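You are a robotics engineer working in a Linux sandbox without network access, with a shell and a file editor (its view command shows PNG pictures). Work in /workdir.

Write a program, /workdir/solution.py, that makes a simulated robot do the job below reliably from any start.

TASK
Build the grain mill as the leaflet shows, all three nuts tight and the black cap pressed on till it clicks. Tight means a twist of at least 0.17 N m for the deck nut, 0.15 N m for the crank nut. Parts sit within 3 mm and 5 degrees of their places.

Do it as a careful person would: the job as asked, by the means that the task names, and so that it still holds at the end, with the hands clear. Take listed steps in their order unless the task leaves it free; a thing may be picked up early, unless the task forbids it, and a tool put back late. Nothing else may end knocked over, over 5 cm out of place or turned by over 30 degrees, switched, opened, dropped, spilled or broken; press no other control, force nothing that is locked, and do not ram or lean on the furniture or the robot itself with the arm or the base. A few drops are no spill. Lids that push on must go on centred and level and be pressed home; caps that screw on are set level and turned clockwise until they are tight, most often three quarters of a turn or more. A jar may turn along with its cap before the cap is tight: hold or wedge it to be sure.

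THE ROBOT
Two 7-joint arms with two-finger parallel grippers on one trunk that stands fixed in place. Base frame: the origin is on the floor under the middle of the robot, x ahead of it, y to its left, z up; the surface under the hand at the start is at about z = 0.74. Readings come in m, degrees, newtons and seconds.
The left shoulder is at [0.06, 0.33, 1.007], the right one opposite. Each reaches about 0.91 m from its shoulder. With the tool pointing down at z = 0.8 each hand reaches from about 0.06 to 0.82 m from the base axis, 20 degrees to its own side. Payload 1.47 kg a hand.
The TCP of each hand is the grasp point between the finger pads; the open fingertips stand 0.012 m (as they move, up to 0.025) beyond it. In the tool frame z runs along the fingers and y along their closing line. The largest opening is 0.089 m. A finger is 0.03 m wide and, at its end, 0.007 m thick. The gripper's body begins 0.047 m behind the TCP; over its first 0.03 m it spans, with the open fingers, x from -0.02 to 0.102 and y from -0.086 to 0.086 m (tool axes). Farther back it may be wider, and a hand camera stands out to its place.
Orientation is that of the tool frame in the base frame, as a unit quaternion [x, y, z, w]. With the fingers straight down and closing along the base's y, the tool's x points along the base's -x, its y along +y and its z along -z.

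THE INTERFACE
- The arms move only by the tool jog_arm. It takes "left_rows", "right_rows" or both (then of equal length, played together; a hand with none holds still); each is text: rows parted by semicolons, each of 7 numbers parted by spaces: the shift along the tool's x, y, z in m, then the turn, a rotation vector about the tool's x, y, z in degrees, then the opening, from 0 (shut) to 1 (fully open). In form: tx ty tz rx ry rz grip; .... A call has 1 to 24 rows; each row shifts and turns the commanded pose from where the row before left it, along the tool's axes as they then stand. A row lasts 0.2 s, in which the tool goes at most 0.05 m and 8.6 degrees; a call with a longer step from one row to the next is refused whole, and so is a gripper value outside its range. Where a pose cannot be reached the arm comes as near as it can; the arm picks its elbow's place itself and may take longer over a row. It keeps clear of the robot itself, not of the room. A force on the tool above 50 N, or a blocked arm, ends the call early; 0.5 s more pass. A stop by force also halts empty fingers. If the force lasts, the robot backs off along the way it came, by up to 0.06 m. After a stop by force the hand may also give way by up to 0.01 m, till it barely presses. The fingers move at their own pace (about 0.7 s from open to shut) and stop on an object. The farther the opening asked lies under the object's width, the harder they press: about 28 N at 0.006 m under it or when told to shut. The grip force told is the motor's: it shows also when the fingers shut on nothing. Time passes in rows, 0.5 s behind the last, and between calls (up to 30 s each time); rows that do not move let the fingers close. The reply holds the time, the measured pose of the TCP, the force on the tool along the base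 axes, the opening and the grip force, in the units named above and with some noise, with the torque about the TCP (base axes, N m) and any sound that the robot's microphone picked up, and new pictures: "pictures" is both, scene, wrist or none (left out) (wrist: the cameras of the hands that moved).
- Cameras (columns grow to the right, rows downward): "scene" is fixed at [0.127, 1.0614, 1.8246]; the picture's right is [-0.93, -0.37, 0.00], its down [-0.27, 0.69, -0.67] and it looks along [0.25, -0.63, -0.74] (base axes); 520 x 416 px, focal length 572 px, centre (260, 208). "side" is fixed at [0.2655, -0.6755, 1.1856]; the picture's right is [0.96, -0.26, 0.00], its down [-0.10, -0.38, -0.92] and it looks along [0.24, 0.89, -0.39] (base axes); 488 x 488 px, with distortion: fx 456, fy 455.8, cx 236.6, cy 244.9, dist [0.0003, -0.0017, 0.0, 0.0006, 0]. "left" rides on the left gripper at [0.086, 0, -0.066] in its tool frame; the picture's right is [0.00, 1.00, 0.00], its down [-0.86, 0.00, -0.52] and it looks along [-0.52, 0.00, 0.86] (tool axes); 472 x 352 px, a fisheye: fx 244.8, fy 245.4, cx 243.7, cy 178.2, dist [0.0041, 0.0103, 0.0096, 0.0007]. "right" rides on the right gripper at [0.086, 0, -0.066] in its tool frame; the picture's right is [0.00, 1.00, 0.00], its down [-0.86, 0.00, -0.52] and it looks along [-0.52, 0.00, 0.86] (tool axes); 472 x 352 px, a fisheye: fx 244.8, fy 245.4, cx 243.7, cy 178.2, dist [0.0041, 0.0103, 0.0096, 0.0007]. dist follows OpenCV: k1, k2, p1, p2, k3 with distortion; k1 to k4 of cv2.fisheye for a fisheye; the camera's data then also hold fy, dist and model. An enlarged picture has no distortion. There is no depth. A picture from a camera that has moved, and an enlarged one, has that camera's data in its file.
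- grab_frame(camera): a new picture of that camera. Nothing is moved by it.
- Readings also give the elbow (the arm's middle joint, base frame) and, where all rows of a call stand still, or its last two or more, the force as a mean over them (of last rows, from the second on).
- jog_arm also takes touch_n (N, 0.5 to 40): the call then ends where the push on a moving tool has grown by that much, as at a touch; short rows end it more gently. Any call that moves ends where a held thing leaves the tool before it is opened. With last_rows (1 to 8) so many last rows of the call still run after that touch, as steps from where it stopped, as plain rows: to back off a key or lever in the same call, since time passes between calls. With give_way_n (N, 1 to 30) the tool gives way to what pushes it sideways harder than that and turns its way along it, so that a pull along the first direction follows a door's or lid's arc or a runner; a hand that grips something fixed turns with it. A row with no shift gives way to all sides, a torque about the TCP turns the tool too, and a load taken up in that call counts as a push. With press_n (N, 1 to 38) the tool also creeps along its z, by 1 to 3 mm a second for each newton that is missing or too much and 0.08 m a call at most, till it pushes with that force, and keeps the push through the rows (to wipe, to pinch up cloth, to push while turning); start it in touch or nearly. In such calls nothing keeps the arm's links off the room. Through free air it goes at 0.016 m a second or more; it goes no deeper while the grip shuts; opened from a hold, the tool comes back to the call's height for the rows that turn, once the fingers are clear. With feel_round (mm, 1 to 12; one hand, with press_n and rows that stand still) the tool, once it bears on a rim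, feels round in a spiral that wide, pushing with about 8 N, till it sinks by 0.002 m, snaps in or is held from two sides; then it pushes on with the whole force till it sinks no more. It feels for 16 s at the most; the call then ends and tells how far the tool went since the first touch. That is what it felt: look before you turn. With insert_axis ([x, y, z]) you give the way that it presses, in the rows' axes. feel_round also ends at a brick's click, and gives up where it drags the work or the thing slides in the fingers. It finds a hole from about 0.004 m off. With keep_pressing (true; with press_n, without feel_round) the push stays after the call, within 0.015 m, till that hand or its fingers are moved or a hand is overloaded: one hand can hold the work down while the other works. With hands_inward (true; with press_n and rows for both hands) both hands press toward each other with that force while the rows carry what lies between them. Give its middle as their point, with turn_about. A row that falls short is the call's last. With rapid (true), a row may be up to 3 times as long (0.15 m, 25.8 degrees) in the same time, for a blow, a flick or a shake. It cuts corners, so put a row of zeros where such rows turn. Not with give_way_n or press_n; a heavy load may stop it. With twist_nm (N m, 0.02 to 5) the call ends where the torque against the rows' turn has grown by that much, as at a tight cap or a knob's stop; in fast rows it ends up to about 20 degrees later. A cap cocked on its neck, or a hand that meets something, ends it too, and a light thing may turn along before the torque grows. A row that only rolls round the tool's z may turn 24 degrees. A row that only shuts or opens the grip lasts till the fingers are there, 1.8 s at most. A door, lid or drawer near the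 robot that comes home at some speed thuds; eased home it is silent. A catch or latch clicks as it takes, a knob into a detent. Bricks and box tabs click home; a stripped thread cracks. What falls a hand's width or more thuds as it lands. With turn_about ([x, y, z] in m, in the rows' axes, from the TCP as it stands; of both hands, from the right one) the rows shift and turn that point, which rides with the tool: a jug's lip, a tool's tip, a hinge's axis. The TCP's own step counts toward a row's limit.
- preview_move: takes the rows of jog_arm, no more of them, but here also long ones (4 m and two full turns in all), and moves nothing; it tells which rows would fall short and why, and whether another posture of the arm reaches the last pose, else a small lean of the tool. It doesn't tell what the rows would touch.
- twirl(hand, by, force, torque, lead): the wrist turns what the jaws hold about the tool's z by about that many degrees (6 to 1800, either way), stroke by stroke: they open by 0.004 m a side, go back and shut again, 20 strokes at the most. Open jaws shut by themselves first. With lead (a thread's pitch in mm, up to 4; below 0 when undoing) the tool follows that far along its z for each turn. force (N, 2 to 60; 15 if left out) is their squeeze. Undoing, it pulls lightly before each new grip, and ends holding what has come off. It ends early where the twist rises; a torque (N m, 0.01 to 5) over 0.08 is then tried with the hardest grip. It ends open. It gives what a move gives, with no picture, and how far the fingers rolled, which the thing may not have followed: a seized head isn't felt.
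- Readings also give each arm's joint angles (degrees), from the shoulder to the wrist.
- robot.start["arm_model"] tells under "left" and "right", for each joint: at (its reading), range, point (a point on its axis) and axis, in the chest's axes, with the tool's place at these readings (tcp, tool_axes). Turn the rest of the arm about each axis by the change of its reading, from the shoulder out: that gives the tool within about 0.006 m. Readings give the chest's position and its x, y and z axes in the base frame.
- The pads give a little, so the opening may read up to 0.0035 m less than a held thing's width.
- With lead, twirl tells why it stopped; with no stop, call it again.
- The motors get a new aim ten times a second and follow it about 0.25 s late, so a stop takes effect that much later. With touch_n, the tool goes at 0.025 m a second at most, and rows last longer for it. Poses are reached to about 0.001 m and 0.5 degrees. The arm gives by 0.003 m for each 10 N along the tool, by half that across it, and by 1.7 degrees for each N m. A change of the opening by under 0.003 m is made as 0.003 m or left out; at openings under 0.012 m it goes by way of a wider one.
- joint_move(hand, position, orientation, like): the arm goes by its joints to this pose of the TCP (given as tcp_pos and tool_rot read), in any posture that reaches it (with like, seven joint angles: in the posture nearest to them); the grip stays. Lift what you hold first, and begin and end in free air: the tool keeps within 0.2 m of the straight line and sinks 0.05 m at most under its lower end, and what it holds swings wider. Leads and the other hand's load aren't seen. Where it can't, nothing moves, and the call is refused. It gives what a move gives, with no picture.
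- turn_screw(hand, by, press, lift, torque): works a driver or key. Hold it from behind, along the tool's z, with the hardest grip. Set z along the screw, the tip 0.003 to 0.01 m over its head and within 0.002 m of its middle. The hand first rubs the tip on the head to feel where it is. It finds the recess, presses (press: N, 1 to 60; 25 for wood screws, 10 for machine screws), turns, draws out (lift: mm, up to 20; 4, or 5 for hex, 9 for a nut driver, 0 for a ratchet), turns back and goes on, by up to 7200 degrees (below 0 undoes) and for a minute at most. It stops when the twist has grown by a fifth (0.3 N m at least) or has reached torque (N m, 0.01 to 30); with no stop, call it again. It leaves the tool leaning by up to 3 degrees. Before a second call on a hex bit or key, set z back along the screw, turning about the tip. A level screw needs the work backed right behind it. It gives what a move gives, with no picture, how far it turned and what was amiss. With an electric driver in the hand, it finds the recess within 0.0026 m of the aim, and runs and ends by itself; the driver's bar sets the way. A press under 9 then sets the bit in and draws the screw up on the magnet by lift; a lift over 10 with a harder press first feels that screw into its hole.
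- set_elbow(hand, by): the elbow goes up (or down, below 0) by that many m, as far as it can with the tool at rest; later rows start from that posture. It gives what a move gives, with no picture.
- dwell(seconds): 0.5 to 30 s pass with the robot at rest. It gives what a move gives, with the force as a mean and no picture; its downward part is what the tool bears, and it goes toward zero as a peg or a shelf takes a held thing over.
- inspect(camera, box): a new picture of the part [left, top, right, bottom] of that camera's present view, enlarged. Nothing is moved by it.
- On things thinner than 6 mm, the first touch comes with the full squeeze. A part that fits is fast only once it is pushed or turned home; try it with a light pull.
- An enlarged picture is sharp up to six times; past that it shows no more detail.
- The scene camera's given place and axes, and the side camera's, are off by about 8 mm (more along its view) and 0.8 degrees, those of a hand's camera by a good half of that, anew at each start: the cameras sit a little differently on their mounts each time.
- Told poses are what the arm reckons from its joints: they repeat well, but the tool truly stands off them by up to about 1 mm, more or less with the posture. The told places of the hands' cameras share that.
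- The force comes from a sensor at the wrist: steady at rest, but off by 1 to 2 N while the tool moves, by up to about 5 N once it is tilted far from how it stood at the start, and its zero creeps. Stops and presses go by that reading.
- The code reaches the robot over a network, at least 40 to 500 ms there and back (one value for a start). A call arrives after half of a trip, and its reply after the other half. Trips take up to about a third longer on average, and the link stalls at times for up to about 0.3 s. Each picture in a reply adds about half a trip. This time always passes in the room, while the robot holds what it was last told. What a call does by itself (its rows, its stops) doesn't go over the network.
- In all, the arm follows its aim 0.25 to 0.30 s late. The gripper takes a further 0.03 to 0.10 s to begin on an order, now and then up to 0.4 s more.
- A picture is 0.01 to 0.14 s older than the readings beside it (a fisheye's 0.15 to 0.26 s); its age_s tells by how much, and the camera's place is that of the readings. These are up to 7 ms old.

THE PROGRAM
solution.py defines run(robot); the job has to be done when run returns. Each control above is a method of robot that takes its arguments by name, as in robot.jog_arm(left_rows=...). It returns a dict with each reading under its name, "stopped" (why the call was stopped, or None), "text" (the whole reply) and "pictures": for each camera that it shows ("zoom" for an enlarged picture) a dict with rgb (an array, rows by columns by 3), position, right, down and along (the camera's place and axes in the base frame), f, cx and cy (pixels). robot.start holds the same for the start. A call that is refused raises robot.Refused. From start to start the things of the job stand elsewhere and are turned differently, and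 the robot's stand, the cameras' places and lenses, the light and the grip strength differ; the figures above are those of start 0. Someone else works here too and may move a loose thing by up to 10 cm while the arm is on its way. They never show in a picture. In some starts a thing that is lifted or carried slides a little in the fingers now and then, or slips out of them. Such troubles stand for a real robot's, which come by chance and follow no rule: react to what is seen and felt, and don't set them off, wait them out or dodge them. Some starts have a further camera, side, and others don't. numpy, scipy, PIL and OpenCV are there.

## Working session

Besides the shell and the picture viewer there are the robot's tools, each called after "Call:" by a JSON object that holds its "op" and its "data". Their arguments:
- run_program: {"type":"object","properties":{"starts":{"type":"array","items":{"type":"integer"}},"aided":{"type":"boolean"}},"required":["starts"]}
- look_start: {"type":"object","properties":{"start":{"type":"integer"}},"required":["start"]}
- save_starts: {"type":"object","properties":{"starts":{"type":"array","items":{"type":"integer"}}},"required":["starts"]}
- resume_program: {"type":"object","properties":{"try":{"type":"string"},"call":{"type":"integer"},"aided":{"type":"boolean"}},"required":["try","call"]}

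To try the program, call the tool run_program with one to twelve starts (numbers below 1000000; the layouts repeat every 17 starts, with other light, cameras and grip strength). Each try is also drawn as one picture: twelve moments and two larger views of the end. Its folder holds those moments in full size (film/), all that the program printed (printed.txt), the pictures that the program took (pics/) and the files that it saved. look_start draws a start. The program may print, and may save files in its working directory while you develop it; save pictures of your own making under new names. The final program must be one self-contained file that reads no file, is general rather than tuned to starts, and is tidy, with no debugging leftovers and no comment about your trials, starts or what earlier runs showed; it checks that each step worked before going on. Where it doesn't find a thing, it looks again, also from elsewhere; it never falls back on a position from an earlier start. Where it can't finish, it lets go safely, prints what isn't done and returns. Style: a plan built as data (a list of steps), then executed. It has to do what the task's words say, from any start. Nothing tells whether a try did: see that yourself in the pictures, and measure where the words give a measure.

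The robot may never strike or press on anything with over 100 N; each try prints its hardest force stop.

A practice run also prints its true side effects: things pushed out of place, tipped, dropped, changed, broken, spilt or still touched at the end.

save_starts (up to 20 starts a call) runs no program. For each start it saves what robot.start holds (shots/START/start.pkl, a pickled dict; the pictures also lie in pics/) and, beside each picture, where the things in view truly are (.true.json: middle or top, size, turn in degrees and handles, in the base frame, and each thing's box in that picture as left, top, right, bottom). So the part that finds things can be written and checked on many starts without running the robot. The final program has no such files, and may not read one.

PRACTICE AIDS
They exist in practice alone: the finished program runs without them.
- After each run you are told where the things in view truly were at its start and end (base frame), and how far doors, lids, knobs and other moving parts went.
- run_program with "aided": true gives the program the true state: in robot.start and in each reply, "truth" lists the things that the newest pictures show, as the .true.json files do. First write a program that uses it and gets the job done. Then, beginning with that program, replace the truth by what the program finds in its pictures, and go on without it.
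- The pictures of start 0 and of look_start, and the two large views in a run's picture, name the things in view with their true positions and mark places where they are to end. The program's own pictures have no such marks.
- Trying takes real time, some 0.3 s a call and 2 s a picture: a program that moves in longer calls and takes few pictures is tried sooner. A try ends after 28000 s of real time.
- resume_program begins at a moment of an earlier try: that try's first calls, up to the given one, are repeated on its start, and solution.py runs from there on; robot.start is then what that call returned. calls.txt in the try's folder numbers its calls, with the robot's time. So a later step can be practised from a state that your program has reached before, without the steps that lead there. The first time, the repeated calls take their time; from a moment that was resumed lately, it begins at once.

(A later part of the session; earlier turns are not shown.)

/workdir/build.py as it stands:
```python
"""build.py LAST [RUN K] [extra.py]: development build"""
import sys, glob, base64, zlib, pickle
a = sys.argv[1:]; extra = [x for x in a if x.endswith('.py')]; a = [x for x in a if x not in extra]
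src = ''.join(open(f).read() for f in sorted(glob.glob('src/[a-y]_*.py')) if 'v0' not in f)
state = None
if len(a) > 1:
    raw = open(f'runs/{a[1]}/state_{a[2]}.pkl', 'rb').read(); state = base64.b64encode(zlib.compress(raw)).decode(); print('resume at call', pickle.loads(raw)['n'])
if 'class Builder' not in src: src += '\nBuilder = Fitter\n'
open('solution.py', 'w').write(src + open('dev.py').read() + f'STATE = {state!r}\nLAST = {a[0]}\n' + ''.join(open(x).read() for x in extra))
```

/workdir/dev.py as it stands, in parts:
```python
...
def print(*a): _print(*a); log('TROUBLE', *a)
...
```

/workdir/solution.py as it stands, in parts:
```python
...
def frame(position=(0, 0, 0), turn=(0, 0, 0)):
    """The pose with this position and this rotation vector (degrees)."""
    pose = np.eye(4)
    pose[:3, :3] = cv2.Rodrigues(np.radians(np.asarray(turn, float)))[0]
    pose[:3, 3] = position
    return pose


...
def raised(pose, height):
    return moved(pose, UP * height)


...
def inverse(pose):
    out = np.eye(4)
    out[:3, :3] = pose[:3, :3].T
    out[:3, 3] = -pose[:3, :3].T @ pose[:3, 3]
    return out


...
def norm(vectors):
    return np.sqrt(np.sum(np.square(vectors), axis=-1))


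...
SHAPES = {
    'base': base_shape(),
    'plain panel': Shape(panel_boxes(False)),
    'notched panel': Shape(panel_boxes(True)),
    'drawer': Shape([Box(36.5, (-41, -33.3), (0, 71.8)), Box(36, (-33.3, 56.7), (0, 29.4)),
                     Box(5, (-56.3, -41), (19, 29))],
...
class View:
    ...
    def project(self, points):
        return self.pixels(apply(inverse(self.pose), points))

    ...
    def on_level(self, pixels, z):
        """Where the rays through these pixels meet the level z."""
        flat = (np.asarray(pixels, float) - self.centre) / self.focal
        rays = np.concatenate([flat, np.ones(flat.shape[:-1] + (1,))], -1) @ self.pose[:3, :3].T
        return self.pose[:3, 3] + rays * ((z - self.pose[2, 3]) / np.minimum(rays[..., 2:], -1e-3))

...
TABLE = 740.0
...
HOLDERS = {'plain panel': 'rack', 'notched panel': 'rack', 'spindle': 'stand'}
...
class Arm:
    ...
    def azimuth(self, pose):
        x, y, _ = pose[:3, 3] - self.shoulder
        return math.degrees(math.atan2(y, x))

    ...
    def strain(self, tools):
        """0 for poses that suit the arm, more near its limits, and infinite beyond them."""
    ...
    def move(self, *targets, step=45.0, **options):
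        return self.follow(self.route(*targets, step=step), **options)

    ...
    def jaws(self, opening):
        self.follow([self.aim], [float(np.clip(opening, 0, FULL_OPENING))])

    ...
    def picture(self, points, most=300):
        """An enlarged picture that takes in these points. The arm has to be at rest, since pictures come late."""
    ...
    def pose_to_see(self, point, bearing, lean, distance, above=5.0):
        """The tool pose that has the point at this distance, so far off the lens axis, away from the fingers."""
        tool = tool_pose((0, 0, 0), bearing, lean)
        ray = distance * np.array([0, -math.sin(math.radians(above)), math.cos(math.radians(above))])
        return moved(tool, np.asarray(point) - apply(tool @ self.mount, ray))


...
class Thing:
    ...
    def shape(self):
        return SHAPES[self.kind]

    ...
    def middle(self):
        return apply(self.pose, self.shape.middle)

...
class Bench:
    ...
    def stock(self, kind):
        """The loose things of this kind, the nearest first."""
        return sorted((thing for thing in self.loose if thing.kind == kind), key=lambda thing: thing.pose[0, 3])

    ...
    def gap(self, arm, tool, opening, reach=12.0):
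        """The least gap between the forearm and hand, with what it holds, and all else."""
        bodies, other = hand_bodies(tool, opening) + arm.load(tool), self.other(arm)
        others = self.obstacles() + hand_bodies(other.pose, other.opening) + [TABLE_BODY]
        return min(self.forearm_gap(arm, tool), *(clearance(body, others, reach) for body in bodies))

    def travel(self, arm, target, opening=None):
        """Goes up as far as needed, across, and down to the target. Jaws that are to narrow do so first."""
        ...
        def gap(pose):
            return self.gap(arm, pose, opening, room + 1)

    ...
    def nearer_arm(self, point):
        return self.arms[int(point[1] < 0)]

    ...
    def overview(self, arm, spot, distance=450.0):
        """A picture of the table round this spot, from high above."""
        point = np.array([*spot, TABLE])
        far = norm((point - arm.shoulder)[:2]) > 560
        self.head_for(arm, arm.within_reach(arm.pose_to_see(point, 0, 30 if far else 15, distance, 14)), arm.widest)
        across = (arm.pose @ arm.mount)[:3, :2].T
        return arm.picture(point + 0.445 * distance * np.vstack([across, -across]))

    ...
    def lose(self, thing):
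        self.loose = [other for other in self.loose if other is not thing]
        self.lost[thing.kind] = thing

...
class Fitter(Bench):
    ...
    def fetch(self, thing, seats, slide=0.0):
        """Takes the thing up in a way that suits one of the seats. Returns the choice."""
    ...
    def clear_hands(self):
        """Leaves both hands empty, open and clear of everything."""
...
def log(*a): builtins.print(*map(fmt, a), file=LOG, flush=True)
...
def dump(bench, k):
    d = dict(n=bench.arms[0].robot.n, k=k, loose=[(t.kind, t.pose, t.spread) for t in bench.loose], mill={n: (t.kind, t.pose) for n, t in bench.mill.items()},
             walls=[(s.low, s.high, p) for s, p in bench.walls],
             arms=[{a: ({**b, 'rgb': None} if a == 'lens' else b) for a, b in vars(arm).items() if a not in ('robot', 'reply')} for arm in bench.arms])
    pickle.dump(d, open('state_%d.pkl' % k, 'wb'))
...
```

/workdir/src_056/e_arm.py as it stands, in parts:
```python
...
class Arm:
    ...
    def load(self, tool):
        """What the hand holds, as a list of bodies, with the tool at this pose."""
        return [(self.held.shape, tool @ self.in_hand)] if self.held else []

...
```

```bash
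cd /workdir; cat src/a_geometry.py src/b_parts.py
```

```text
"""Builds the grain mill as its leaflet shows.

The hand cameras find each part by fitting the edges of its known shape to enlarged pictures. STEPS tells where each
part goes and PLAN lists all that is to be done; run() works through that list. Lengths are in millimetres and angles
in degrees, but for what is passed to the robot.
"""

import contextlib
import copy
import functools
import itertools
import math
from collections.abc import Callable
from dataclasses import dataclass, field, replace

import cv2
import numpy as np
from scipy.optimize import linear_sum_assignment
from scipy.spatial.transform import Rotation

# ----------------------------------------------------------------------------
# Poses (4 x 4 matrices) and solid shapes
# ----------------------------------------------------------------------------

UP = np.array([0.0, 0.0, 1.0])


def frame(position=(0, 0, 0), turn=(0, 0, 0)):
    """The pose with this position and this rotation vector (degrees)."""
    pose = np.eye(4)
    pose[:3, :3] = cv2.Rodrigues(np.radians(np.asarray(turn, float)))[0]
    pose[:3, 3] = position
    return pose


def shift(x=0.0, y=0.0, z=0.0):
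    return frame((x, y, z))


def spin(x=0.0, y=0.0, z=0.0):
    return frame(turn=(x, y, z))


def moved(pose, by):
    """The pose shifted along the base axes."""
    return frame(by) @ pose


def raised(pose, height):
    return moved(pose, UP * height)


def turned(pose, point, turn):
    """The pose turned about a point by a rotation vector, both in base axes."""
    return frame(point, turn) @ moved(pose, -point)


def inverse(pose):
    out = np.eye(4)
    out[:3, :3] = pose[:3, :3].T
    out[:3, 3] = -pose[:3, :3].T @ pose[:3, 3]
    return out


def apply(pose, points):
    return np.asarray(points, float) @ pose[:3, :3].T + pose[:3, 3]


def rotation_vector(pose):
    return Rotation.from_matrix(pose[:3, :3]).as_rotvec(degrees=True)


def squared(pose):
    """The pose without the rounding errors of its axes."""
    return frame(pose[:3, 3], rotation_vector(pose))


def heading(pose):
    return math.degrees(math.atan2(-pose[0, 1], pose[1, 1]))


def tilt(pose):
    return math.degrees(math.acos(np.clip(pose[2, 2], -1, 1)))


def levelled(pose):
    return frame(pose[:3, 3], (0, 0, heading(pose)))


def wrap(angle, period=360.0):
    return (angle + period / 2) % period - period / 2


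def norm(vectors):
    return np.sqrt(np.sum(np.square(vectors), axis=-1))


def unit(vectors):
    return vectors / np.maximum(norm(vectors), 1e-9)[..., None]


def samples(count):
    """Evenly spread fractions between 0 and 1."""
    count = max(int(count), 1)
    return (np.arange(count) + 0.5) / count


class Box:
    """An axis-parallel box; each side is a range, or a half width about 0."""

    def __init__(self, x, y, z):
        spans = np.array([(-s, s) if np.isscalar(s) else sorted(s) for s in (x, y, z)], float)
        self.low, self.high = spans.T

    def distance(self, points):
        over = np.abs(points - (self.low + self.high) / 2) - (self.high - self.low) / 2
        return np.maximum(np.maximum(over[..., 0], over[..., 1]), over[..., 2])

    def creases(self, pitch):
        for axis in range(3):
            along = np.eye(3)[axis]
            length = self.high[axis] - self.low[axis]
            for corner in itertools.product(*zip(self.low, self.high)):
                if corner[axis] == self.low[axis]:
                    points = corner + np.outer(samples(length / pitch + 0.137) * length, along)
                    yield points, np.tile(along, (len(points), 1))

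    def outlines(self, eye, pitch):
        return ()


class Cone:
    """A cylinder or cut cone along z, from radius r0 at z0 to radius r1 at z1."""

    def __init__(self, z0, z1, r0, r1=None, x=0.0, y=0.0):
        self.z0, self.z1, self.r0, self.r1 = z0, z1, r0, r0 if r1 is None else r1
        self.x, self.y = x, y
        self.slope = (self.r1 - r0) / (z1 - z0)
        wide = max(r0, self.r1)
        self.low, self.high = np.array([x - wide, y - wide, z0]), np.array([x + wide, y + wide, z1])

    def radius(self, z):
        return self.r0 + self.slope * (z - self.z0)

    def distance(self, points):
        z = points[..., 2]
        out = np.hypot(points[..., 0] - self.x, points[..., 1] - self.y) - self.radius(z)
        return np.maximum(out / math.hypot(1, self.slope), np.maximum(self.z0 - z, z - self.z1))

    def creases(self, pitch):
        for z, r in ((self.z0, self.r0), (self.z1, self.r1)):
            angle = 2 * np.pi * samples(max(32, 2 * np.pi * r / pitch))
            cos, sin, zero = np.cos(angle), np.sin(angle), np.zeros(len(angle))
            yield np.stack([self.x + r * cos, self.y + r * sin, z + zero], 1), np.stack([-sin, cos, zero], 1)

    def outlines(self, eye, pitch):
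        """The two lines along which the mantle turns away from the eye."""
        away = math.hypot(eye[0] - self.x, eye[1] - self.y)
        if abs(self.radius(eye[2])) >= away:
            return
        z = self.z0 + (self.z1 - self.z0) * samples((self.z1 - self.z0) / pitch + 0.137)
        for side in (-1, 1):
            angle = math.atan2(eye[1] - self.y, eye[0] - self.x) + side * math.acos(self.radius(eye[2]) / away)
            cos, sin = math.cos(angle), math.sin(angle)
            points = np.stack([self.x + self.radius(z) * cos, self.y + self.radius(z) * sin, z], 1)
            yield points, np.tile(unit(np.array([self.slope * cos, self.slope * sin, 1])), (len(z), 1))


def lathe(*profile, x=0.0, y=0.0):
    """The cones of a turned profile, given as (z, radius) from the bottom up."""
    return [Cone(z0, z1, r0, r1, x, y) for (z0, r0), (z1, r1) in zip(profile, profile[1:]) if z1 > z0]


def bore(z0, z1, radius, chamfer=0.0, x=0.0, y=0.0):
    """A round hole right through, with a chamfer at both mouths."""
    mouth = radius + chamfer
    return [Cone(z0 - 9, z1 + 9, radius, radius, x, y),
            *lathe((z0, mouth), (z0 + chamfer, radius), (z1 - chamfer, radius), (z1, mouth), x=x, y=y)]


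def square_hole(z0, z1, half):
    return [Box(half, half, (z0 - 9, z1 + 9)), Box(half, half, (z0, z1))]


class Shape:
    """Solids less hollows, plus inserts that stand in the hollows, less holes through it all."""

    def __init__(self, solids, hollows=(), inserts=(), holes=(), pitch=1.5):
        self.solids, self.hollows, self.inserts, self.holes = map(list, (solids, hollows, inserts, holes))
        self.pitch = pitch
        self.low = np.min([s.low for s in self.solids + self.inserts], 0)
        self.high = np.max([s.high for s in self.solids + self.inserts], 0)
        self.middle = (self.low + self.high) / 2
        self.radius = float(norm(self.high - self.middle))
        self.corners = np.array(list(itertools.product(*zip(self.low, self.high))))
        self.crease_points, self.crease_tangents = self._real_creases()
        self.sparse = self.crease_points[np.unique(np.round(self.crease_points / 3), axis=0, return_index=True)[1]]

    def distance(self, points, reach=10.0):
        """Roughly the signed distance to the surface; right up to reach."""
        out = np.full(points.shape[:-1], float(reach))
        near = np.all((points > self.low - reach) & (points < self.high + reach), -1)
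        if near.any():
            close = points[near]
            value = np.min([s.distance(close) for s in self.solids], 0)
            for hollow in self.hollows:
                value = np.maximum(value, -hollow.distance(close))
            for insert in self.inserts:
                value = np.minimum(value, insert.distance(close))
            for hole in self.holes:
                value = np.maximum(value, -hole.distance(close))
            out[near] = np.minimum(value, reach)
        return out

    def outward(self, points):
        """The direction out of the surface at these points of it."""
        steps = 0.2 * np.eye(3)
        return unit(self.distance(points[:, None] + steps) - self.distance(points[:, None] - steps))

    def _real_creases(self):
        """The pieces' edges, without those that are buried or lie in a flat face."""
        pieces = self.solids + self.hollows + self.inserts + self.holes
        lines = [line for piece in pieces for line in piece.creases(self.pitch)]
        points, tangents = (np.concatenate(part) for part in zip(*lines))
        first = np.unique(np.round(points * 4), axis=0, return_index=True)[1]
        points, tangents = points[first], tangents[first]
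        across = unit(np.cross(tangents, [0.31, 0.53, 0.79]))
        angle = 2 * np.pi * samples(24)[:, None, None]
        ring = points + 0.25 * (np.cos(angle) * across + np.sin(angle) * np.cross(tangents, across))
        filled = np.sum(self.distance(ring) < 1e-6, 0)
        keep = (filled > 1) & (filled < 23) & (np.abs(filled - 12) > 1)
        return points[keep], tangents[keep]

    def edges(self, eye):
        """Points and tangents of all creases, and of the outlines as seen from the eye."""
        lines = [(self.crease_points, self.crease_tangents)]
        for solid in self.solids + self.inserts:
            for points, tangents in solid.outlines(eye, self.pitch):
                on_surface = np.abs(self.distance(points)) < 0.1
                lines.append((points[on_surface], tangents[on_surface]))
        return tuple(np.concatenate(part) for part in zip(*lines))


def clearance(body, others, reach=12.0):
    """The least gap between a body and others, all given as (shape, pose); reach at the most."""
    shape, pose = body
    least = reach
    for other, other_pose in others:
        between = inverse(pose) @ other_pose
        box = apply(between, other.corners)
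        if np.all(box.min(0) < shape.high + reach) and np.all(box.max(0) > shape.low - reach):
            least = min(least, shape.distance(apply(between, other.sparse), reach).min(),
                        other.distance(apply(inverse(between), shape.sparse), reach).min())
    return least


# ----------------------------------------------------------------------------
# The kit and the gripper, in millimetres. A part's origin is in its underside.
# ----------------------------------------------------------------------------

def base_shape():
    """Plate, grooved posts and studs; the drawer's side is -y."""
    z = (17, 93)
    solids = [Box(74.7, 74.7, (0, 17))]
    for s in (-1, 1):
        inner, groove, outer = (38.1 * s, 43.6 * s), (43.6 * s, 52.5 * s), (52.5 * s, 58 * s)
        solids += [Box(inner, (-58, -38.1), z), Box(groove, (-58, -43.6), z), Box(outer, (-58, -38.1), z),
                   Box(inner, (38.1, 43.6), z), Box(outer, (38.1, 43.6), z),
                   Box((43.6 * s, 58 * s), (43.6, 52.5), z), Box((38.1 * s, 58 * s), (52.5, 58), z),
                   *lathe((93, 3), (116, 3), (117, 2), x=48 * s, y=48 * s)]
    return Shape(solids, pitch=2.0)


def panel_boxes(notched, y=0.0, z=0.0):
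    faces = (y - 3.9, y + 3.9)
    if not notched:
        return [Box(42.8, faces, (z, z + 73.8))]
    return [Box(8.55, faces, (z, z + 38.4))] + [Box((8.55 * s, 42.8 * s), faces, (z, z + 73.8)) for s in (-1, 1)]


def bridge_shape():
    solids = [Cone(0, 19.9, 11)]
    for s in (-1, 1):
        solids += [Box((8.5 * s, 43.3 * s), 10.55, (0, 11.5)), Box((43.3 * s, 51.7 * s), 7.55, (3.9, 11.5))]
    return Shape(solids, [Cone(2, 29, 4.3), Cone(18.9, 19.9, 4.3, 5.3)], pitch=1.2)


def hopper_shape():
    return Shape(lathe((0, 20), (7.2, 20), (36.2, 47), (44, 47)),
                 lathe((0, 17.2), (7.2, 17.2), (36.2, 43.5), (44, 43.5))
                 + [Cone(-20, 70, 17.1), Cone(22, 70, 30), Cone(31, 70, 38.2), Cone(36.3, 70, 43.4)],
                 [Cone(36, 44, 13.5)] + [Box((12 * s, 45 * s), 4, (39, 44)) for s in (-1, 1)], bore(36, 44, 9.35, 1.0))


def nut_shape(height, radius):
    knurl = Cone(1.2, height - 1.2, radius + 0.3)
    return Shape([Cone(0, height, radius), knurl], bore(0, height, 3.4, 0.65), pitch=0.7)


SHAPES = {
    'base': base_shape(),
    'plain panel': Shape(panel_boxes(False)),
    'notched panel': Shape(panel_boxes(True)),
    'drawer': Shape([Box(36.5, (-41, -33.3), (0, 71.8)), Box(36, (-33.3, 56.7), (0, 29.4)),
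                     Box(5, (-56.3, -41), (19, 29))],
                    [Box(31.2, (-33.3, 52), (3.7, 29.4)), Box(31.2, (-33.3, 52), (3.7, 40))]),
    'bridge': bridge_shape(),
    'spindle': Shape([Cone(0, 18, 4), Cone(18, 21, 8), Box(3.88, 3.88, (21, 109.5)),
                      *lathe((109.5, 2.9), (121, 2.9), (122, 2))], pitch=1.0),
    'gap ring': Shape([Cone(0, 7, 10.5)], bore(0, 7, 6.08, 0.7), pitch=0.7),
    'cone burr': Shape([Cone(0, 21, 17.5, 11.05)], square_hole(0, 21, 4.45), pitch=0.7),
    'deck': Shape([Box(60.1, 60.1, (0, 12))],
                  bore(0, 12, 24.4) + bore(0, 12, 3.55, x=48, y=48) + bore(0, 12, 3.55, x=-48, y=-48)),
    'ring burr': Shape(lathe((0, 22.6), (1.3, 23.9), (18, 23.9), (18, 29), (27, 29)),
                       lathe((-9, 18.8), (0, 18.8), (12, 16.8), (18, 16.8), (18, 21), (26, 21), (27, 22), (36, 22))
                       + [Cone(-20, 50, 16.7), Cone(18.1, 50, 20.9)],
                       pitch=1.0),
    'deck nut': nut_shape(12, 10.95),
    'hopper': hopper_shape(),
    'sleeve': Shape([Cone(0, 50, 8.95)], bore(0, 50, 6.03, 0.7), pitch=0.8),
    'crank': Shape([Cone(0, 12, 11.2), Box((9, 66), 5.85, (1.8, 9.8)), Cone(0, 12, 8.9, x=72.3),
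                    *lathe((12, 3.47), (51.3, 3.47), (52, 2.8), x=72.3)], square_hole(0, 12, 4.45), pitch=1.0),
    'crank nut': nut_shape(11, 12.45),
    'crank grip': Shape(lathe((0, 9), (8, 12.5), (22, 12.5), (30, 9)), bore(0, 30, 3.8, 0.8), pitch=0.8),
    'cap': Shape(lathe((0, 8), (11, 8), (14, 5)), lathe((-9, 3.6), (11, 3.6)) + lathe((0, 4.6), (1, 3.6)), pitch=0.6),
    'rack': Shape([Box(34.8, (y0, y1), (0, 19.2)) for y0, y1 in ((-52, -40.5), (-31.5, -4.5), (4.5, 31.5), (40.5, 52))]
                  + [Box(34.8, 52, (0, 6))]),
    'stand': Shape([Cone(0, 20, 24)], [Cone(5, 29, 4.4)], pitch=1.0),
}

# The slots of the rack that hold a panel; the plain one stands in the middle.
RACK_LOADS = {'full rack': (-36, 0, 36), 'rack with two': (-36, 36), 'rack with one': (36,)}
SHAPES.update({name: Shape(SHAPES['rack'].solids + [box for y in slots for box in panel_boxes(y != 0, y, 6)], pitch=2.5)
               for name, slots in RACK_LOADS.items()})

FULL_OPENING = 89.0
PAD_HALF_WIDTH = 16.0


def finger_reach(opening):
    """How far the fingertips stand beyond the TCP: they swing on 55 mm links."""
    return math.sqrt(55 ** 2 - (35.5 - (FULL_OPENING - opening) / 2) ** 2) - 29.7


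@functools.lru_cache(maxsize=None)
def finger_shape(opening):
    tip, face = finger_reach(opening), opening / 2
    solids = [Box(26, 51, (-80, -46))]
    for s in (-1, 1):
        def across(y0, y1):
            return (face + y0) * s, (face + y1) * s
        solids += [Box(PAD_HALF_WIDTH, across(0, 6.8), (tip - 41.5, tip)),
                   Box(9.5, across(6.8, 12.3), (tip - 41.5, tip - 7.5)),
                   Box(14, across(2.5, 19), (tip - 62, tip - 41.5)),
                   Box(11, across(19, 33), (tip - 72, tip - 47)),
                   Box(8, (45 * s, (62 + 0.3 * opening) * s), (tip - 100, tip - 57)),
                   Box(15, (12 * s, (face + 14) * s), (-52, tip - 56))]
    return Shape(solids, pitch=3.0)


HAND_BODY = Shape([Box(32, 49, (-115, -80)), Box(39, 44, (-160, -115)), Box(50, 50, (-270, -160)),
                   Box((-57, -32), 17, (-124, -81)), Box((74, 110), 14, (-94, -58)),
                   Box((55, 84), 7, (-113, -82)), Box((32, 55), 7, (-132, -102))], pitch=4.0)


def hand_bodies(tool, opening):
    return [(finger_shape(round(opening)), tool), (HAND_BODY, tool)]
```

```bash
cd /workdir && cat src/e_arm.py x_drop.py
```

```text
# ----------------------------------------------------------------------------
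# One arm: reach, moves and pictures
# ----------------------------------------------------------------------------

UPPER_ARM, FOREARM, WRIST_OFFSET, WRIST_TO_TCP = 297.7, 351.2, 76.0, 247.0
ROWS_A_CALL = 24


class Trouble(Exception):
    """A step did not go as it should."""


class OutOfReach(Trouble):
    """The arm fell short of a pose."""


class Dropped(Trouble):
    """The held part has left the fingers."""


def tool_pose(position, bearing, lean=0.0):
    """Fingers down, the camera toward the bearing, and the fingertips swung that way by the lean."""
    return frame(position, (0, 0, bearing)) @ spin(y=-lean) @ spin(x=180)


def bearing_of(tool):
    return math.degrees(math.atan2(tool[0, 1], -tool[1, 1]))


def plumb(tool):
    return tool_pose(tool[:3, 3], bearing_of(tool))


class Arm:
    def __init__(self, robot, side):
        self.robot, self.side = robot, side
        self.outward = 1 if side == 'left' else -1
        start = robot.start
        self.shoulder = 1000 * (np.array(start['chest position']) + start['arm_model'][side]['point'][0])
        self.lens = start['pictures'][side]
        self.frame_size = np.array(self.lens['rgb'].shape[1::-1])
        self.clicked = False
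        self.held = self.dropped = self.in_hand = self.held_width = None
        self.note(start)
        self.aim, self.opening = self.pose, FULL_OPENING
        self.mount = self.told_mount = inverse(self.pose) @ told_pose(self.lens)
        self.parking = tool_pose((560, 600 * self.outward, 1050), 30 * self.outward)

    def call(self, control, **arguments):
        try:
            return getattr(self.robot, control)(**arguments)
        except self.robot.Refused as refusal:
            raise Trouble(f'the robot refused: {refusal}') from None

    def note(self, reply):
        """Takes over this arm's readings."""
        self.reply = reply
        self.pose = frame(1000 * np.array(reply[f'{self.side}_tcp_pos']))
        self.pose[:3, :3] = Rotation.from_quat(reply[f'{self.side}_tool_rot']).as_matrix()
        self.force = np.array(reply[f'{self.side}_contact_force'])
        self.torque = np.array(reply[f'{self.side}_ft_torque'])
        self.width = 1000 * reply[f'{self.side}_gripper_width']
        self.joints = reply[f'{self.side}_joint angles']
        self.at_rest = False
        self.clicked |= any(word in str(reply.get('heard')) for word in ('snap', 'click'))
        if self.held and ('left the tool' in str(reply.get('stopped')) or self.width < self.held_width - 4):
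            self.aim, self.dropped, self.held = self.pose, self.held, None
            raise Dropped(f'the {self.dropped.kind} slipped out of the fingers')

    @property
    def widest(self):
        """The opening that leaves the camera the best view without letting go of anything."""
        return self.opening if self.held else FULL_OPENING

    def load(self, tool):
        """What the hand holds, as a list of bodies, with the tool at this pose."""
        return [(self.held.shape, tool @ self.in_hand)] if self.held else []

    # Reach

    def azimuth(self, pose):
        x, y, _ = pose[:3, 3] - self.shoulder
        return math.degrees(math.atan2(y, x))

    def posture(self, tools):
        """Wrist distance, joint angles and three points of the forearm with the elbow up, for a stack of tool poses."""
        along = tools[..., :3, 2]
        foot = tools[..., :3, 3] - WRIST_TO_TCP * along - self.shoulder
        offset = unit(foot * [1, 1, 0])
        for _ in range(6):
            wrist = foot - WRIST_OFFSET * offset
            span = norm(wrist)
            level = unit(wrist * [1, 1, 0])
            rise = np.arcsin(wrist[..., 2] / span)
            bend_low = np.arccos(np.clip((span ** 2 + FOREARM ** 2 - UPPER_ARM ** 2) / (2 * span * FOREARM), -1, 1))
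            bend_high = np.arccos(np.clip((span ** 2 - FOREARM ** 2 + UPPER_ARM ** 2) / (2 * span * UPPER_ARM), -1, 1))
            pitch = (rise - bend_low - math.radians(12.75))[..., None]
            forearm, above = level * np.cos(pitch) + UP * np.sin(pitch), UP * np.cos(pitch) - level * np.sin(pitch)
            offset = unit(forearm - along * np.sum(forearm * along, -1, keepdims=True))
        mirror = -self.outward
        joints = np.degrees([
            mirror * np.arctan2(level[..., 1], level[..., 0]),
            math.radians(79.84) - rise - bend_high,
            0 * span,
            math.radians(22.9) + bend_low + bend_high,
            mirror * np.arctan2(np.sum(along * np.cross(UP, level), -1), -np.sum(along * above, -1)),
            np.arccos(np.clip(np.sum(forearm * along, -1), -1, 1)),
            mirror * np.arctan2(-np.sum(offset * tools[..., :3, 1], -1), np.sum(offset * tools[..., :3, 0], -1))])
        return span, joints, np.array([self.shoulder + wrist - back * forearm for back in (0, 100, 200)])

    def strain(self, tools):
        """0 for poses that suit the arm, more near its limits, and infinite beyond them."""
        tools = np.asarray(tools)
        span, joints, _ = self.posture(tools)
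        from_trunk = norm(tools[..., :2, 3] - WRIST_TO_TCP * tools[..., :2, 2] - self.shoulder[:2] * (1, -0.45))
        slack = np.array([(644 - span) / 45, (span - 200) / 100, (165 - np.abs(joints[6])) / 30,
                          (joints[5] - 12) / 25, (115 - np.abs(joints[4])) / 60, (from_trunk - 230) / 80])
        return np.where(slack.min(0) < 0, np.inf, np.sum(np.maximum(1 - slack, 0) ** 2, 0))

    # Moves

    def line(self, start, end, step=45.0, turn=8.0):
        """Poses along a straight move; the wrist rolls the way that keeps it within its range."""
        first, last = (self.azimuth(p) + wrap(bearing_of(p) - self.azimuth(p)) for p in (start, end))
        unturned = spin(z=-first) @ start
        rest = rotation_vector(inverse(unturned) @ spin(z=-last) @ end)
        way = end[:3, 3] - start[:3, 3]
        count = max(1, math.ceil(norm(way) / step), math.ceil((abs(last - first) + norm(rest)) / turn))
        poses = []
        for part in np.arange(1, count + 1) / count:
            pose = spin(z=first + part * (last - first)) @ unturned @ frame(turn=part * rest)
            pose[:3, 3] = start[:3, 3] + part * way
            poses.append(pose)
        return poses

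    def sweep(self, start, end):
        """Like line; but the hand hangs plumb in between where a far lean would stretch the wrist straight."""
        ways = [start, end]
        if min(tilt(start), tilt(end)) < 135 and self.posture(np.array(self.line(start, end)))[1][5].min() < 20:
            ways[1:1] = plumb(start), plumb(end)
        return [pose for one, other in zip(ways, ways[1:]) for pose in self.line(one, other, step=30)]

    def rows(self, poses, openings):
        steps = [inverse(a) @ b for a, b in zip([self.aim] + poses, poses)]
        return '; '.join(' '.join(f'{v:.6f}' for v in (*s[:3, 3] / 1000, *rotation_vector(s), o / FULL_OPENING))
                         for s, o in zip(steps, openings))

    def follow(self, poses, openings=None, **options):
        """Jogs through the poses. Returns why it stopped early, or None."""
        openings = openings or [self.opening] * len(poses)
        for first in range(0, len(poses), ROWS_A_CALL):
            part = slice(first, first + ROWS_A_CALL)
            reply = self.call('jog_arm', **{f'{self.side}_rows': self.rows(poses[part], openings[part])}, **options)
            self.note(reply)
            self.aim, self.opening = poses[part][-1], openings[part][-1]
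            reason = reply['stopped'] or next((key for key in reply if 'out of reach' in key), None)
            if reason:
                self.rest()                 # the arm springs back after a stop
                self.aim = self.pose
                return reason
        return None

    def route(self, *targets, step=45.0):
        return [pose for start, end in zip((self.aim,) + targets, targets) for pose in self.line(start, end, step)]

    def move(self, *targets, step=45.0, **options):
        return self.follow(self.route(*targets, step=step), **options)

    def settle(self, target):
        """Aims anew, in free air, till the readings agree with the target."""
        for _ in range(2):
            miss = change_between(self.pose, target)
            if norm(miss[:2]) < 0.45 and abs(miss[2]) < 0.9 and norm(miss[3:]) < 0.4:
                break
            self.aim = self.pose
            self.move(target, target, step=15)

    def within_reach(self, pose):
        """The pose, drawn toward the shoulder if the arm cannot stretch that far."""
        inward = unit((self.shoulder - pose[:3, 3]) * [1, 1, 0])
        while self.posture(pose)[0] > 642:
            pose = moved(pose, 2 * inward)
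        return pose

    def stretched(self, pose):
        """The pose, pushed away from the shoulder till the upper arm leans forward."""
        outward = unit((pose[:3, 3] - self.shoulder) * [1, 1, 0])
        while self.posture(pose)[1][1] < 15:
            pose = moved(pose, 5 * outward)
        return pose

    def jaws(self, opening):
        self.follow([self.aim], [float(np.clip(opening, 0, FULL_OPENING))])

    def rest(self):
        """Waits till the readings stand still."""
        while not self.at_rest:
            before = self.pose
            self.note(self.call('dwell', seconds=0.5))
            self.at_rest = norm(before[:3, 3] - self.pose[:3, 3]) < 1.0

    def unwind(self, target):
        """Goes to the pose by its joints, into the plain elbow-up posture."""
        self.note(self.call('joint_move', hand=self.side, position=list(target[:3, 3] / 1000),
                            orientation=list(Rotation.from_matrix(target[:3, :3]).as_quat()),
                            like=[float(j) for j in self.posture(target)[1]]))
        self.aim = target

    # Pictures

    def fisheye_pixels(self, tool, points):
        rays = apply(inverse(tool @ self.mount), points)
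        off = np.hypot(rays[:, 0], rays[:, 1])
        angle = np.arctan2(off, rays[:, 2])
        bent = angle * (1 + sum(k * angle ** (2 * i + 2) for i, k in enumerate(self.lens['dist'])))
        return rays[:, :2] * (bent / np.maximum(off, 1e-9))[:, None] * [self.lens['f'], self.lens['fy']] \
            + [self.lens['cx'], self.lens['cy']]

    def would_see(self, tool, points):
        """Which points the camera would see past the fingers and what they hold."""
        pixels = self.fisheye_pixels(tool, points)
        in_frame = np.all((pixels > 10) & (pixels < self.frame_size - 10), 1)
        bodies = [(finger_shape(round(self.opening)), tool), *self.load(tool)]
        return in_frame & ~hidden(points, (tool @ self.mount)[:3, 3], bodies)

    def picture(self, points, most=300):
        """An enlarged picture that takes in these points. The arm has to be at rest, since pictures come late."""
        self.rest()
        pixels, size = self.fisheye_pixels(self.pose, points), self.frame_size
        low, high = np.clip(pixels.min(0), 0, size), np.clip(pixels.max(0), 0, size)
        side = int(np.clip((high - low).max() + 12, 78, most))
        corner = np.clip((low + high - side) / 2, 0, size - side).astype(int)
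        box = [int(v) for v in (*corner, *(corner + side))]
        zoom = self.call('inspect', camera=self.side, box=box)['pictures']['zoom']
        tool = told_pose(zoom) @ inverse(self.told_mount)       # the camera's axes are told more finely than the tool's
        tool[:3, 3] = self.pose[:3, 3]
        return View(zoom, tool, self.mount, self.width)

    def pose_to_see(self, point, bearing, lean, distance, above=5.0):
        """The tool pose that has the point at this distance, so far off the lens axis, away from the fingers."""
        tool = tool_pose((0, 0, 0), bearing, lean)
        ray = distance * np.array([0, -math.sin(math.radians(above)), math.cos(math.radians(above))])
        return moved(tool, np.asarray(point) - apply(tool @ self.mount, ray))

TESTS = [('back panel', 0), ('left panel', 0), ('drawer', 0), ('drawer', 1), ('bridge', 1), ('spindle', 0), ('gap ring', 1), ('cone burr', 0), ('cone burr', 1),
         ('ring burr', 1), ('ring burr', 2), ('hopper', 1), ('hopper', 2), ('sleeve', 0), ('crank', 1), ('crank grip', 1), ('cap', 1), ('cap', 2), ('crank nut', 1), ('back panel', 0), ('sleeve', 1), ('crank grip', 0)]
def force_drop(bench, step, mode, rng):
    thing = bench.stock(step.kind)[0]
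    spot = list(itertools.islice(bench.bare_spots(replace(thing, kind='deck')), 12)); spot = spot[rng.integers(len(spot))]
    seats = [frame((*spot, TABLE + 120), (0, 0, t)) for t in rng.permutation(np.arange(0, 360, 45))[:4]]
    choice = bench.fetch(thing, seats); arm = choice.arm
    bench.travel(arm, seats[choice.seat] @ inverse(arm.in_hand))
    if mode:
        tools = [tool_pose((*spot, TABLE + (130 if mode == 1 else 150)), arm.azimuth(seats[0]) + b, 88) for b in (0, 25, -25, 50, -50)]
        tool = min(tools[:3] if mode == 2 else rng.permutation(tools), key=lambda t: arm.strain(t) > 1.5)
        bench.travel(arm, tool)
        if mode == 2:
            arm.follow([tool @ spin(z=k * 8) for k in range(1, 21)])
            arm.follow([arm.aim @ spin(y=-k * 6) for k in range(1, 1)] + [arm.aim])
        else: arm.move(raised(tool, -45))
    log('FORCED', step.kind, mode, arm.pose @ arm.in_hand)
    thing.pose = arm.pose @ arm.in_hand; arm.held = None; arm.jaws(FULL_OPENING); bench.lose(thing)
    arm.move(raised(arm.aim @ shift(z=-40), 40))
    if mode == 2: arm.follow([arm.aim @ spin(z=-k * 8) for k in range(1, 21)])
def recover(bench, step):
    step = replace(step, turns=bench.turns(step))
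    thing = bench.supply(step); choice = bench.fetch(thing, bench.seats(step), step.slide)
    bench.view_mill = lambda *a, **k: None
    bench.travel(choice.arm, choice.arm.within_reach(raised(bench.seats(step)[choice.seat], 110) @ inverse(choice.arm.in_hand))); bench.confirm_hold(choice.arm)
    log('  held as', choice.arm.held.pose)
def extra(bench, robot):
    rng = np.random.default_rng(int(1e4 * abs(sum(robot.start['left_tcp_pos']))) + SEED); done = set(); real = bench.mill
    for name, mode in [TESTS[i] for i in rng.permutation(len(TESTS))]:
        if name in done or len(done) >= COUNT: continue
        done.add(name); step = steps_named(name)[0]; n = robot.n
        log('TEST', name, mode, '#%d' % n); bench.mill = real
        try: bench.clear_hands(); force_drop(bench, step, mode, rng)
        except (Trouble, IndexError, ValueError) as e: log('RESULT', name, mode, 'no drop', e); continue
        bench.mill = bench.ahead(step).mill
        ok = carry_out(bench, Task('recover ' + name, recover, (step,)))
        log('RESULT', name, mode, ok, robot.n - n)
    bench.mill = real; bench.clear_hands()
SEED, COUNT = 0, 4
```

```bash
cd /workdir && f=$(ls shots/*/pics/*true.json | head -1); python -c "
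import json,sys; d=json.load(open('$f')); print(type(d)); print(d[:2] if isinstance(d,list) else {k:str(v)[:400] for k,v in d.items()})"; grep -n "truth" data.py exp2.py x*.py | head; cat montage.py
```

```text
<class 'dict'>
{'time_s': '0.0', 'things': "[{'name': 'mill base', 'centre': [0.616, 0.151, 0.798], 'size': [0.15, 0.15, 0.117], 'yaw': -87.0, 'tilt': 0, 'foot_top_z': [0.74, 0.857], 'box': [163, 167, 245, 259]}, {'name': 'notched side panel', 'centre': [0.671, 0.506, 0.783], 'size': [0.086, 0.008, 0.074], 'yaw': -103.0, 'tilt': 0, 'foot_top_z': [0.746, 0.82], 'box': [345, 212, 392, 246]}, {'name': 'plain back panel', 'centre': [0.706, 0.49"}
data.py:8:def truth(n):
data.py:22:    L=[true_pose(t) for t in truth(n)]
exp2.py:3:    base = next(np.array(t['centre']) * 1000 for t in robot.start['truth'] if t['name'] == 'mill base')
x1.py:2:    T = {t['name']: t for t in s.arms[0].robot.grab_frame(camera='scene')['truth']}
x2.py:2:    T = {t['name']: t for t in robot.grab_frame(camera='right')['truth']}
import sys, cv2, numpy as np
def montage(ims, cols, size=None):
    if size is None:
        h=max(i.shape[0] for i in ims); w=max(i.shape[1] for i in ims)
    else: w,h=size
    rows=(len(ims)+cols-1)//cols
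    out=np.zeros((rows*h,cols*w,3),np.uint8)
    for k,i in enumerate(ims):
        s=min(w/i.shape[1],h/i.shape[0])
        if abs(s-1)>1e-3: i=cv2.resize(i,(int(i.shape[1]*s),int(i.shape[0]*s)),interpolation=cv2.INTER_AREA if s<1 else cv2.INTER_CUBIC)
        r,c=divmod(k,cols); out[r*h:r*h+i.shape[0],c*w:c*w+i.shape[1]]=i
    return out
if __name__=='__main__':
    out=sys.argv[1]; cols=int(sys.argv[2]); sz=sys.argv[3]
    size=None if sz=='-' else tuple(map(int,sz.split('x')))
    cv2.imwrite(out,montage([cv2.imread(f) for f in sys.argv[4:]],cols,size))
```

```bash
cd /workdir && cat > x_data.py <<'EOF'

NAMES = {'plain panel': 'plain back panel', 'notched panel': 'notched side panel', 'drawer': 'meal drawer', 'bridge': 'spindle bridge', 'spindle': 'square spindle', 'gap ring': 'gap ring',
         'cone burr': 'cone burr', 'sleeve': 'bearing sleeve', 'deck': 'mill deck', 'ring burr': 'ring burr', 'hopper': 'copper hopper', 'crank': 'mill crank', 'crank grip': 'crank grip', 'deck nut': 'deck nut'}
def pack(v): return dict(rgb=v.rgb, tool=v.tool, pose=v.pose, opening=v.opening, f=v.focal, cx=v.centre[0] + .5, cy=v.centre[1] + .5)
def round_views(bench, arm, point, radius):
    out = []
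    for turn in (-110, 0, 110):
        def cost(choice):
            off_turn, lean, distance = choice
            tool = arm.pose_to_see(point, arm.azimuth(frame(point)) + turn + off_turn, lean, distance, 3)
            return arm.strain(tool) + abs(off_turn) / 40 + abs(lean) / 15 + distance / 100, tool
        options = sorted(map(cost, itertools.product((-30, -15, 0, 15, 30), (-20, -10, 0, 10, 20, 30, 40), (290, 350))), key=lambda e: e[0])
        tool = next((t for c, t in options if np.isfinite(c) and bench.gap(arm, t, 89, 41) >= 40), None)
        if tool is None: continue
        bench.travel(arm, tool, 89)
        out.append([pack(arm.picture(point + r * np.vstack([np.eye(3), -np.eye(3)]))) for r in ((radius + 35, 130) if turn == 0 else (radius + 35,))])
    return out
def extra(bench, robot):
    rng = np.random.default_rng(int(1e4 * abs(sum(robot.start['left_tcp_pos'])))); cases = []
    kinds = [k for k in rng.permutation(list(NAMES)) if k != 'notched panel'][:7]
    for kind in kinds:
        try:
            bench.clear_hands()
            if not bench.stock(kind): continue
            thing = bench.stock(kind)[0]
            others = [t for t in bench.loose if t is not thing and t.kind not in ('rack', 'stand', 'spindle', *HOLDERS) and t.pose[0, 3] < 700 and norm(t.middle[:2] - thing.middle[:2]) > 80 and t.origin is None]
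            on = bench.mill['base'] if rng.random() < 0.4 else others[rng.integers(len(others))]
            a = rng.uniform(0, 6.28); r = rng.uniform(30, 75) if on.kind == 'base' else rng.uniform(.3, .8) * (on.shape.radius + thing.shape.radius * .6)
            xy = on.middle[:2] + r * np.array([np.cos(a), np.sin(a)]); top = TABLE + (135 if on.kind == 'base' else rng.uniform(85, 130))
            seats = [frame((*xy, top), (0, 0, t)) for t in rng.permutation(np.arange(0, 360, 45))[:4]]
            choice = bench.fetch(thing, seats); arm = choice.arm
            bench.travel(arm, seats[choice.seat] @ inverse(arm.in_hand))
            thing.pose = arm.pose @ arm.in_hand; arm.held = None; arm.jaws(arm.held_width + 12); bench.lose(thing); arm.move(raised(arm.aim, 60))
            arm = bench.nearer_arm(xy); over = bench.overview(arm, xy)
            T = robot.last.get('truth') or robot.grab_frame(camera=arm.side)['truth']
            t = min((t for t in T if t['name'] == NAMES[kind]), key=lambda t: norm(1000 * np.array(t['centre'][:2]) - xy))
            point = 1000 * np.array(t['centre']); log('CASE', kind, 'on', on.kind, xy, point, t['tilt'])
            lead = over.on_level(over.project(point), TABLE + 25)
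            views = round_views(bench, arm, (lead + point) / 2 + rng.normal(0, 4, 3), thing.shape.radius)
            cases.append(dict(kind=kind, drop=thing.pose, truth=t, all=T, over=pack(over), views=views, bodies=[(x.kind, x.pose) for x in (*bench.loose, *bench.mill.values())], walls=[(s.low, s.high, p) for s, p in bench.walls], side=arm.side))
            pickle.dump(cases, open('cases.pkl', 'wb'))
            thing.pose = frame(point - thing.shape.middle); thing.kind = 'gone ' + kind; SHAPES[thing.kind] = SHAPES[kind]; bench.loose.append(thing)
        except (Trouble, ValueError, IndexError) as e: log('SKIP', kind, e)
    bench.clear_hands()
EOF
python build.py -2 x_data.py && python -c "import solution" && rm -f log.txt; tail -c 300 solution.py
```

```text
      pickle.dump(cases, open('cases.pkl', 'wb'))
            thing.pose = frame(point - thing.shape.middle); thing.kind = 'gone ' + kind; SHAPES[thing.kind] = SHAPES[kind]; bench.loose.append(thing)
        except (Trouble, ValueError, IndexError) as e: log('SKIP', kind, e)
    bench.clear_hands()
```

```bash
cd /workdir && python build.py -1 x_data.py && python -c "import solution" && rm -f log.txt
```

```text
(no output)
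```

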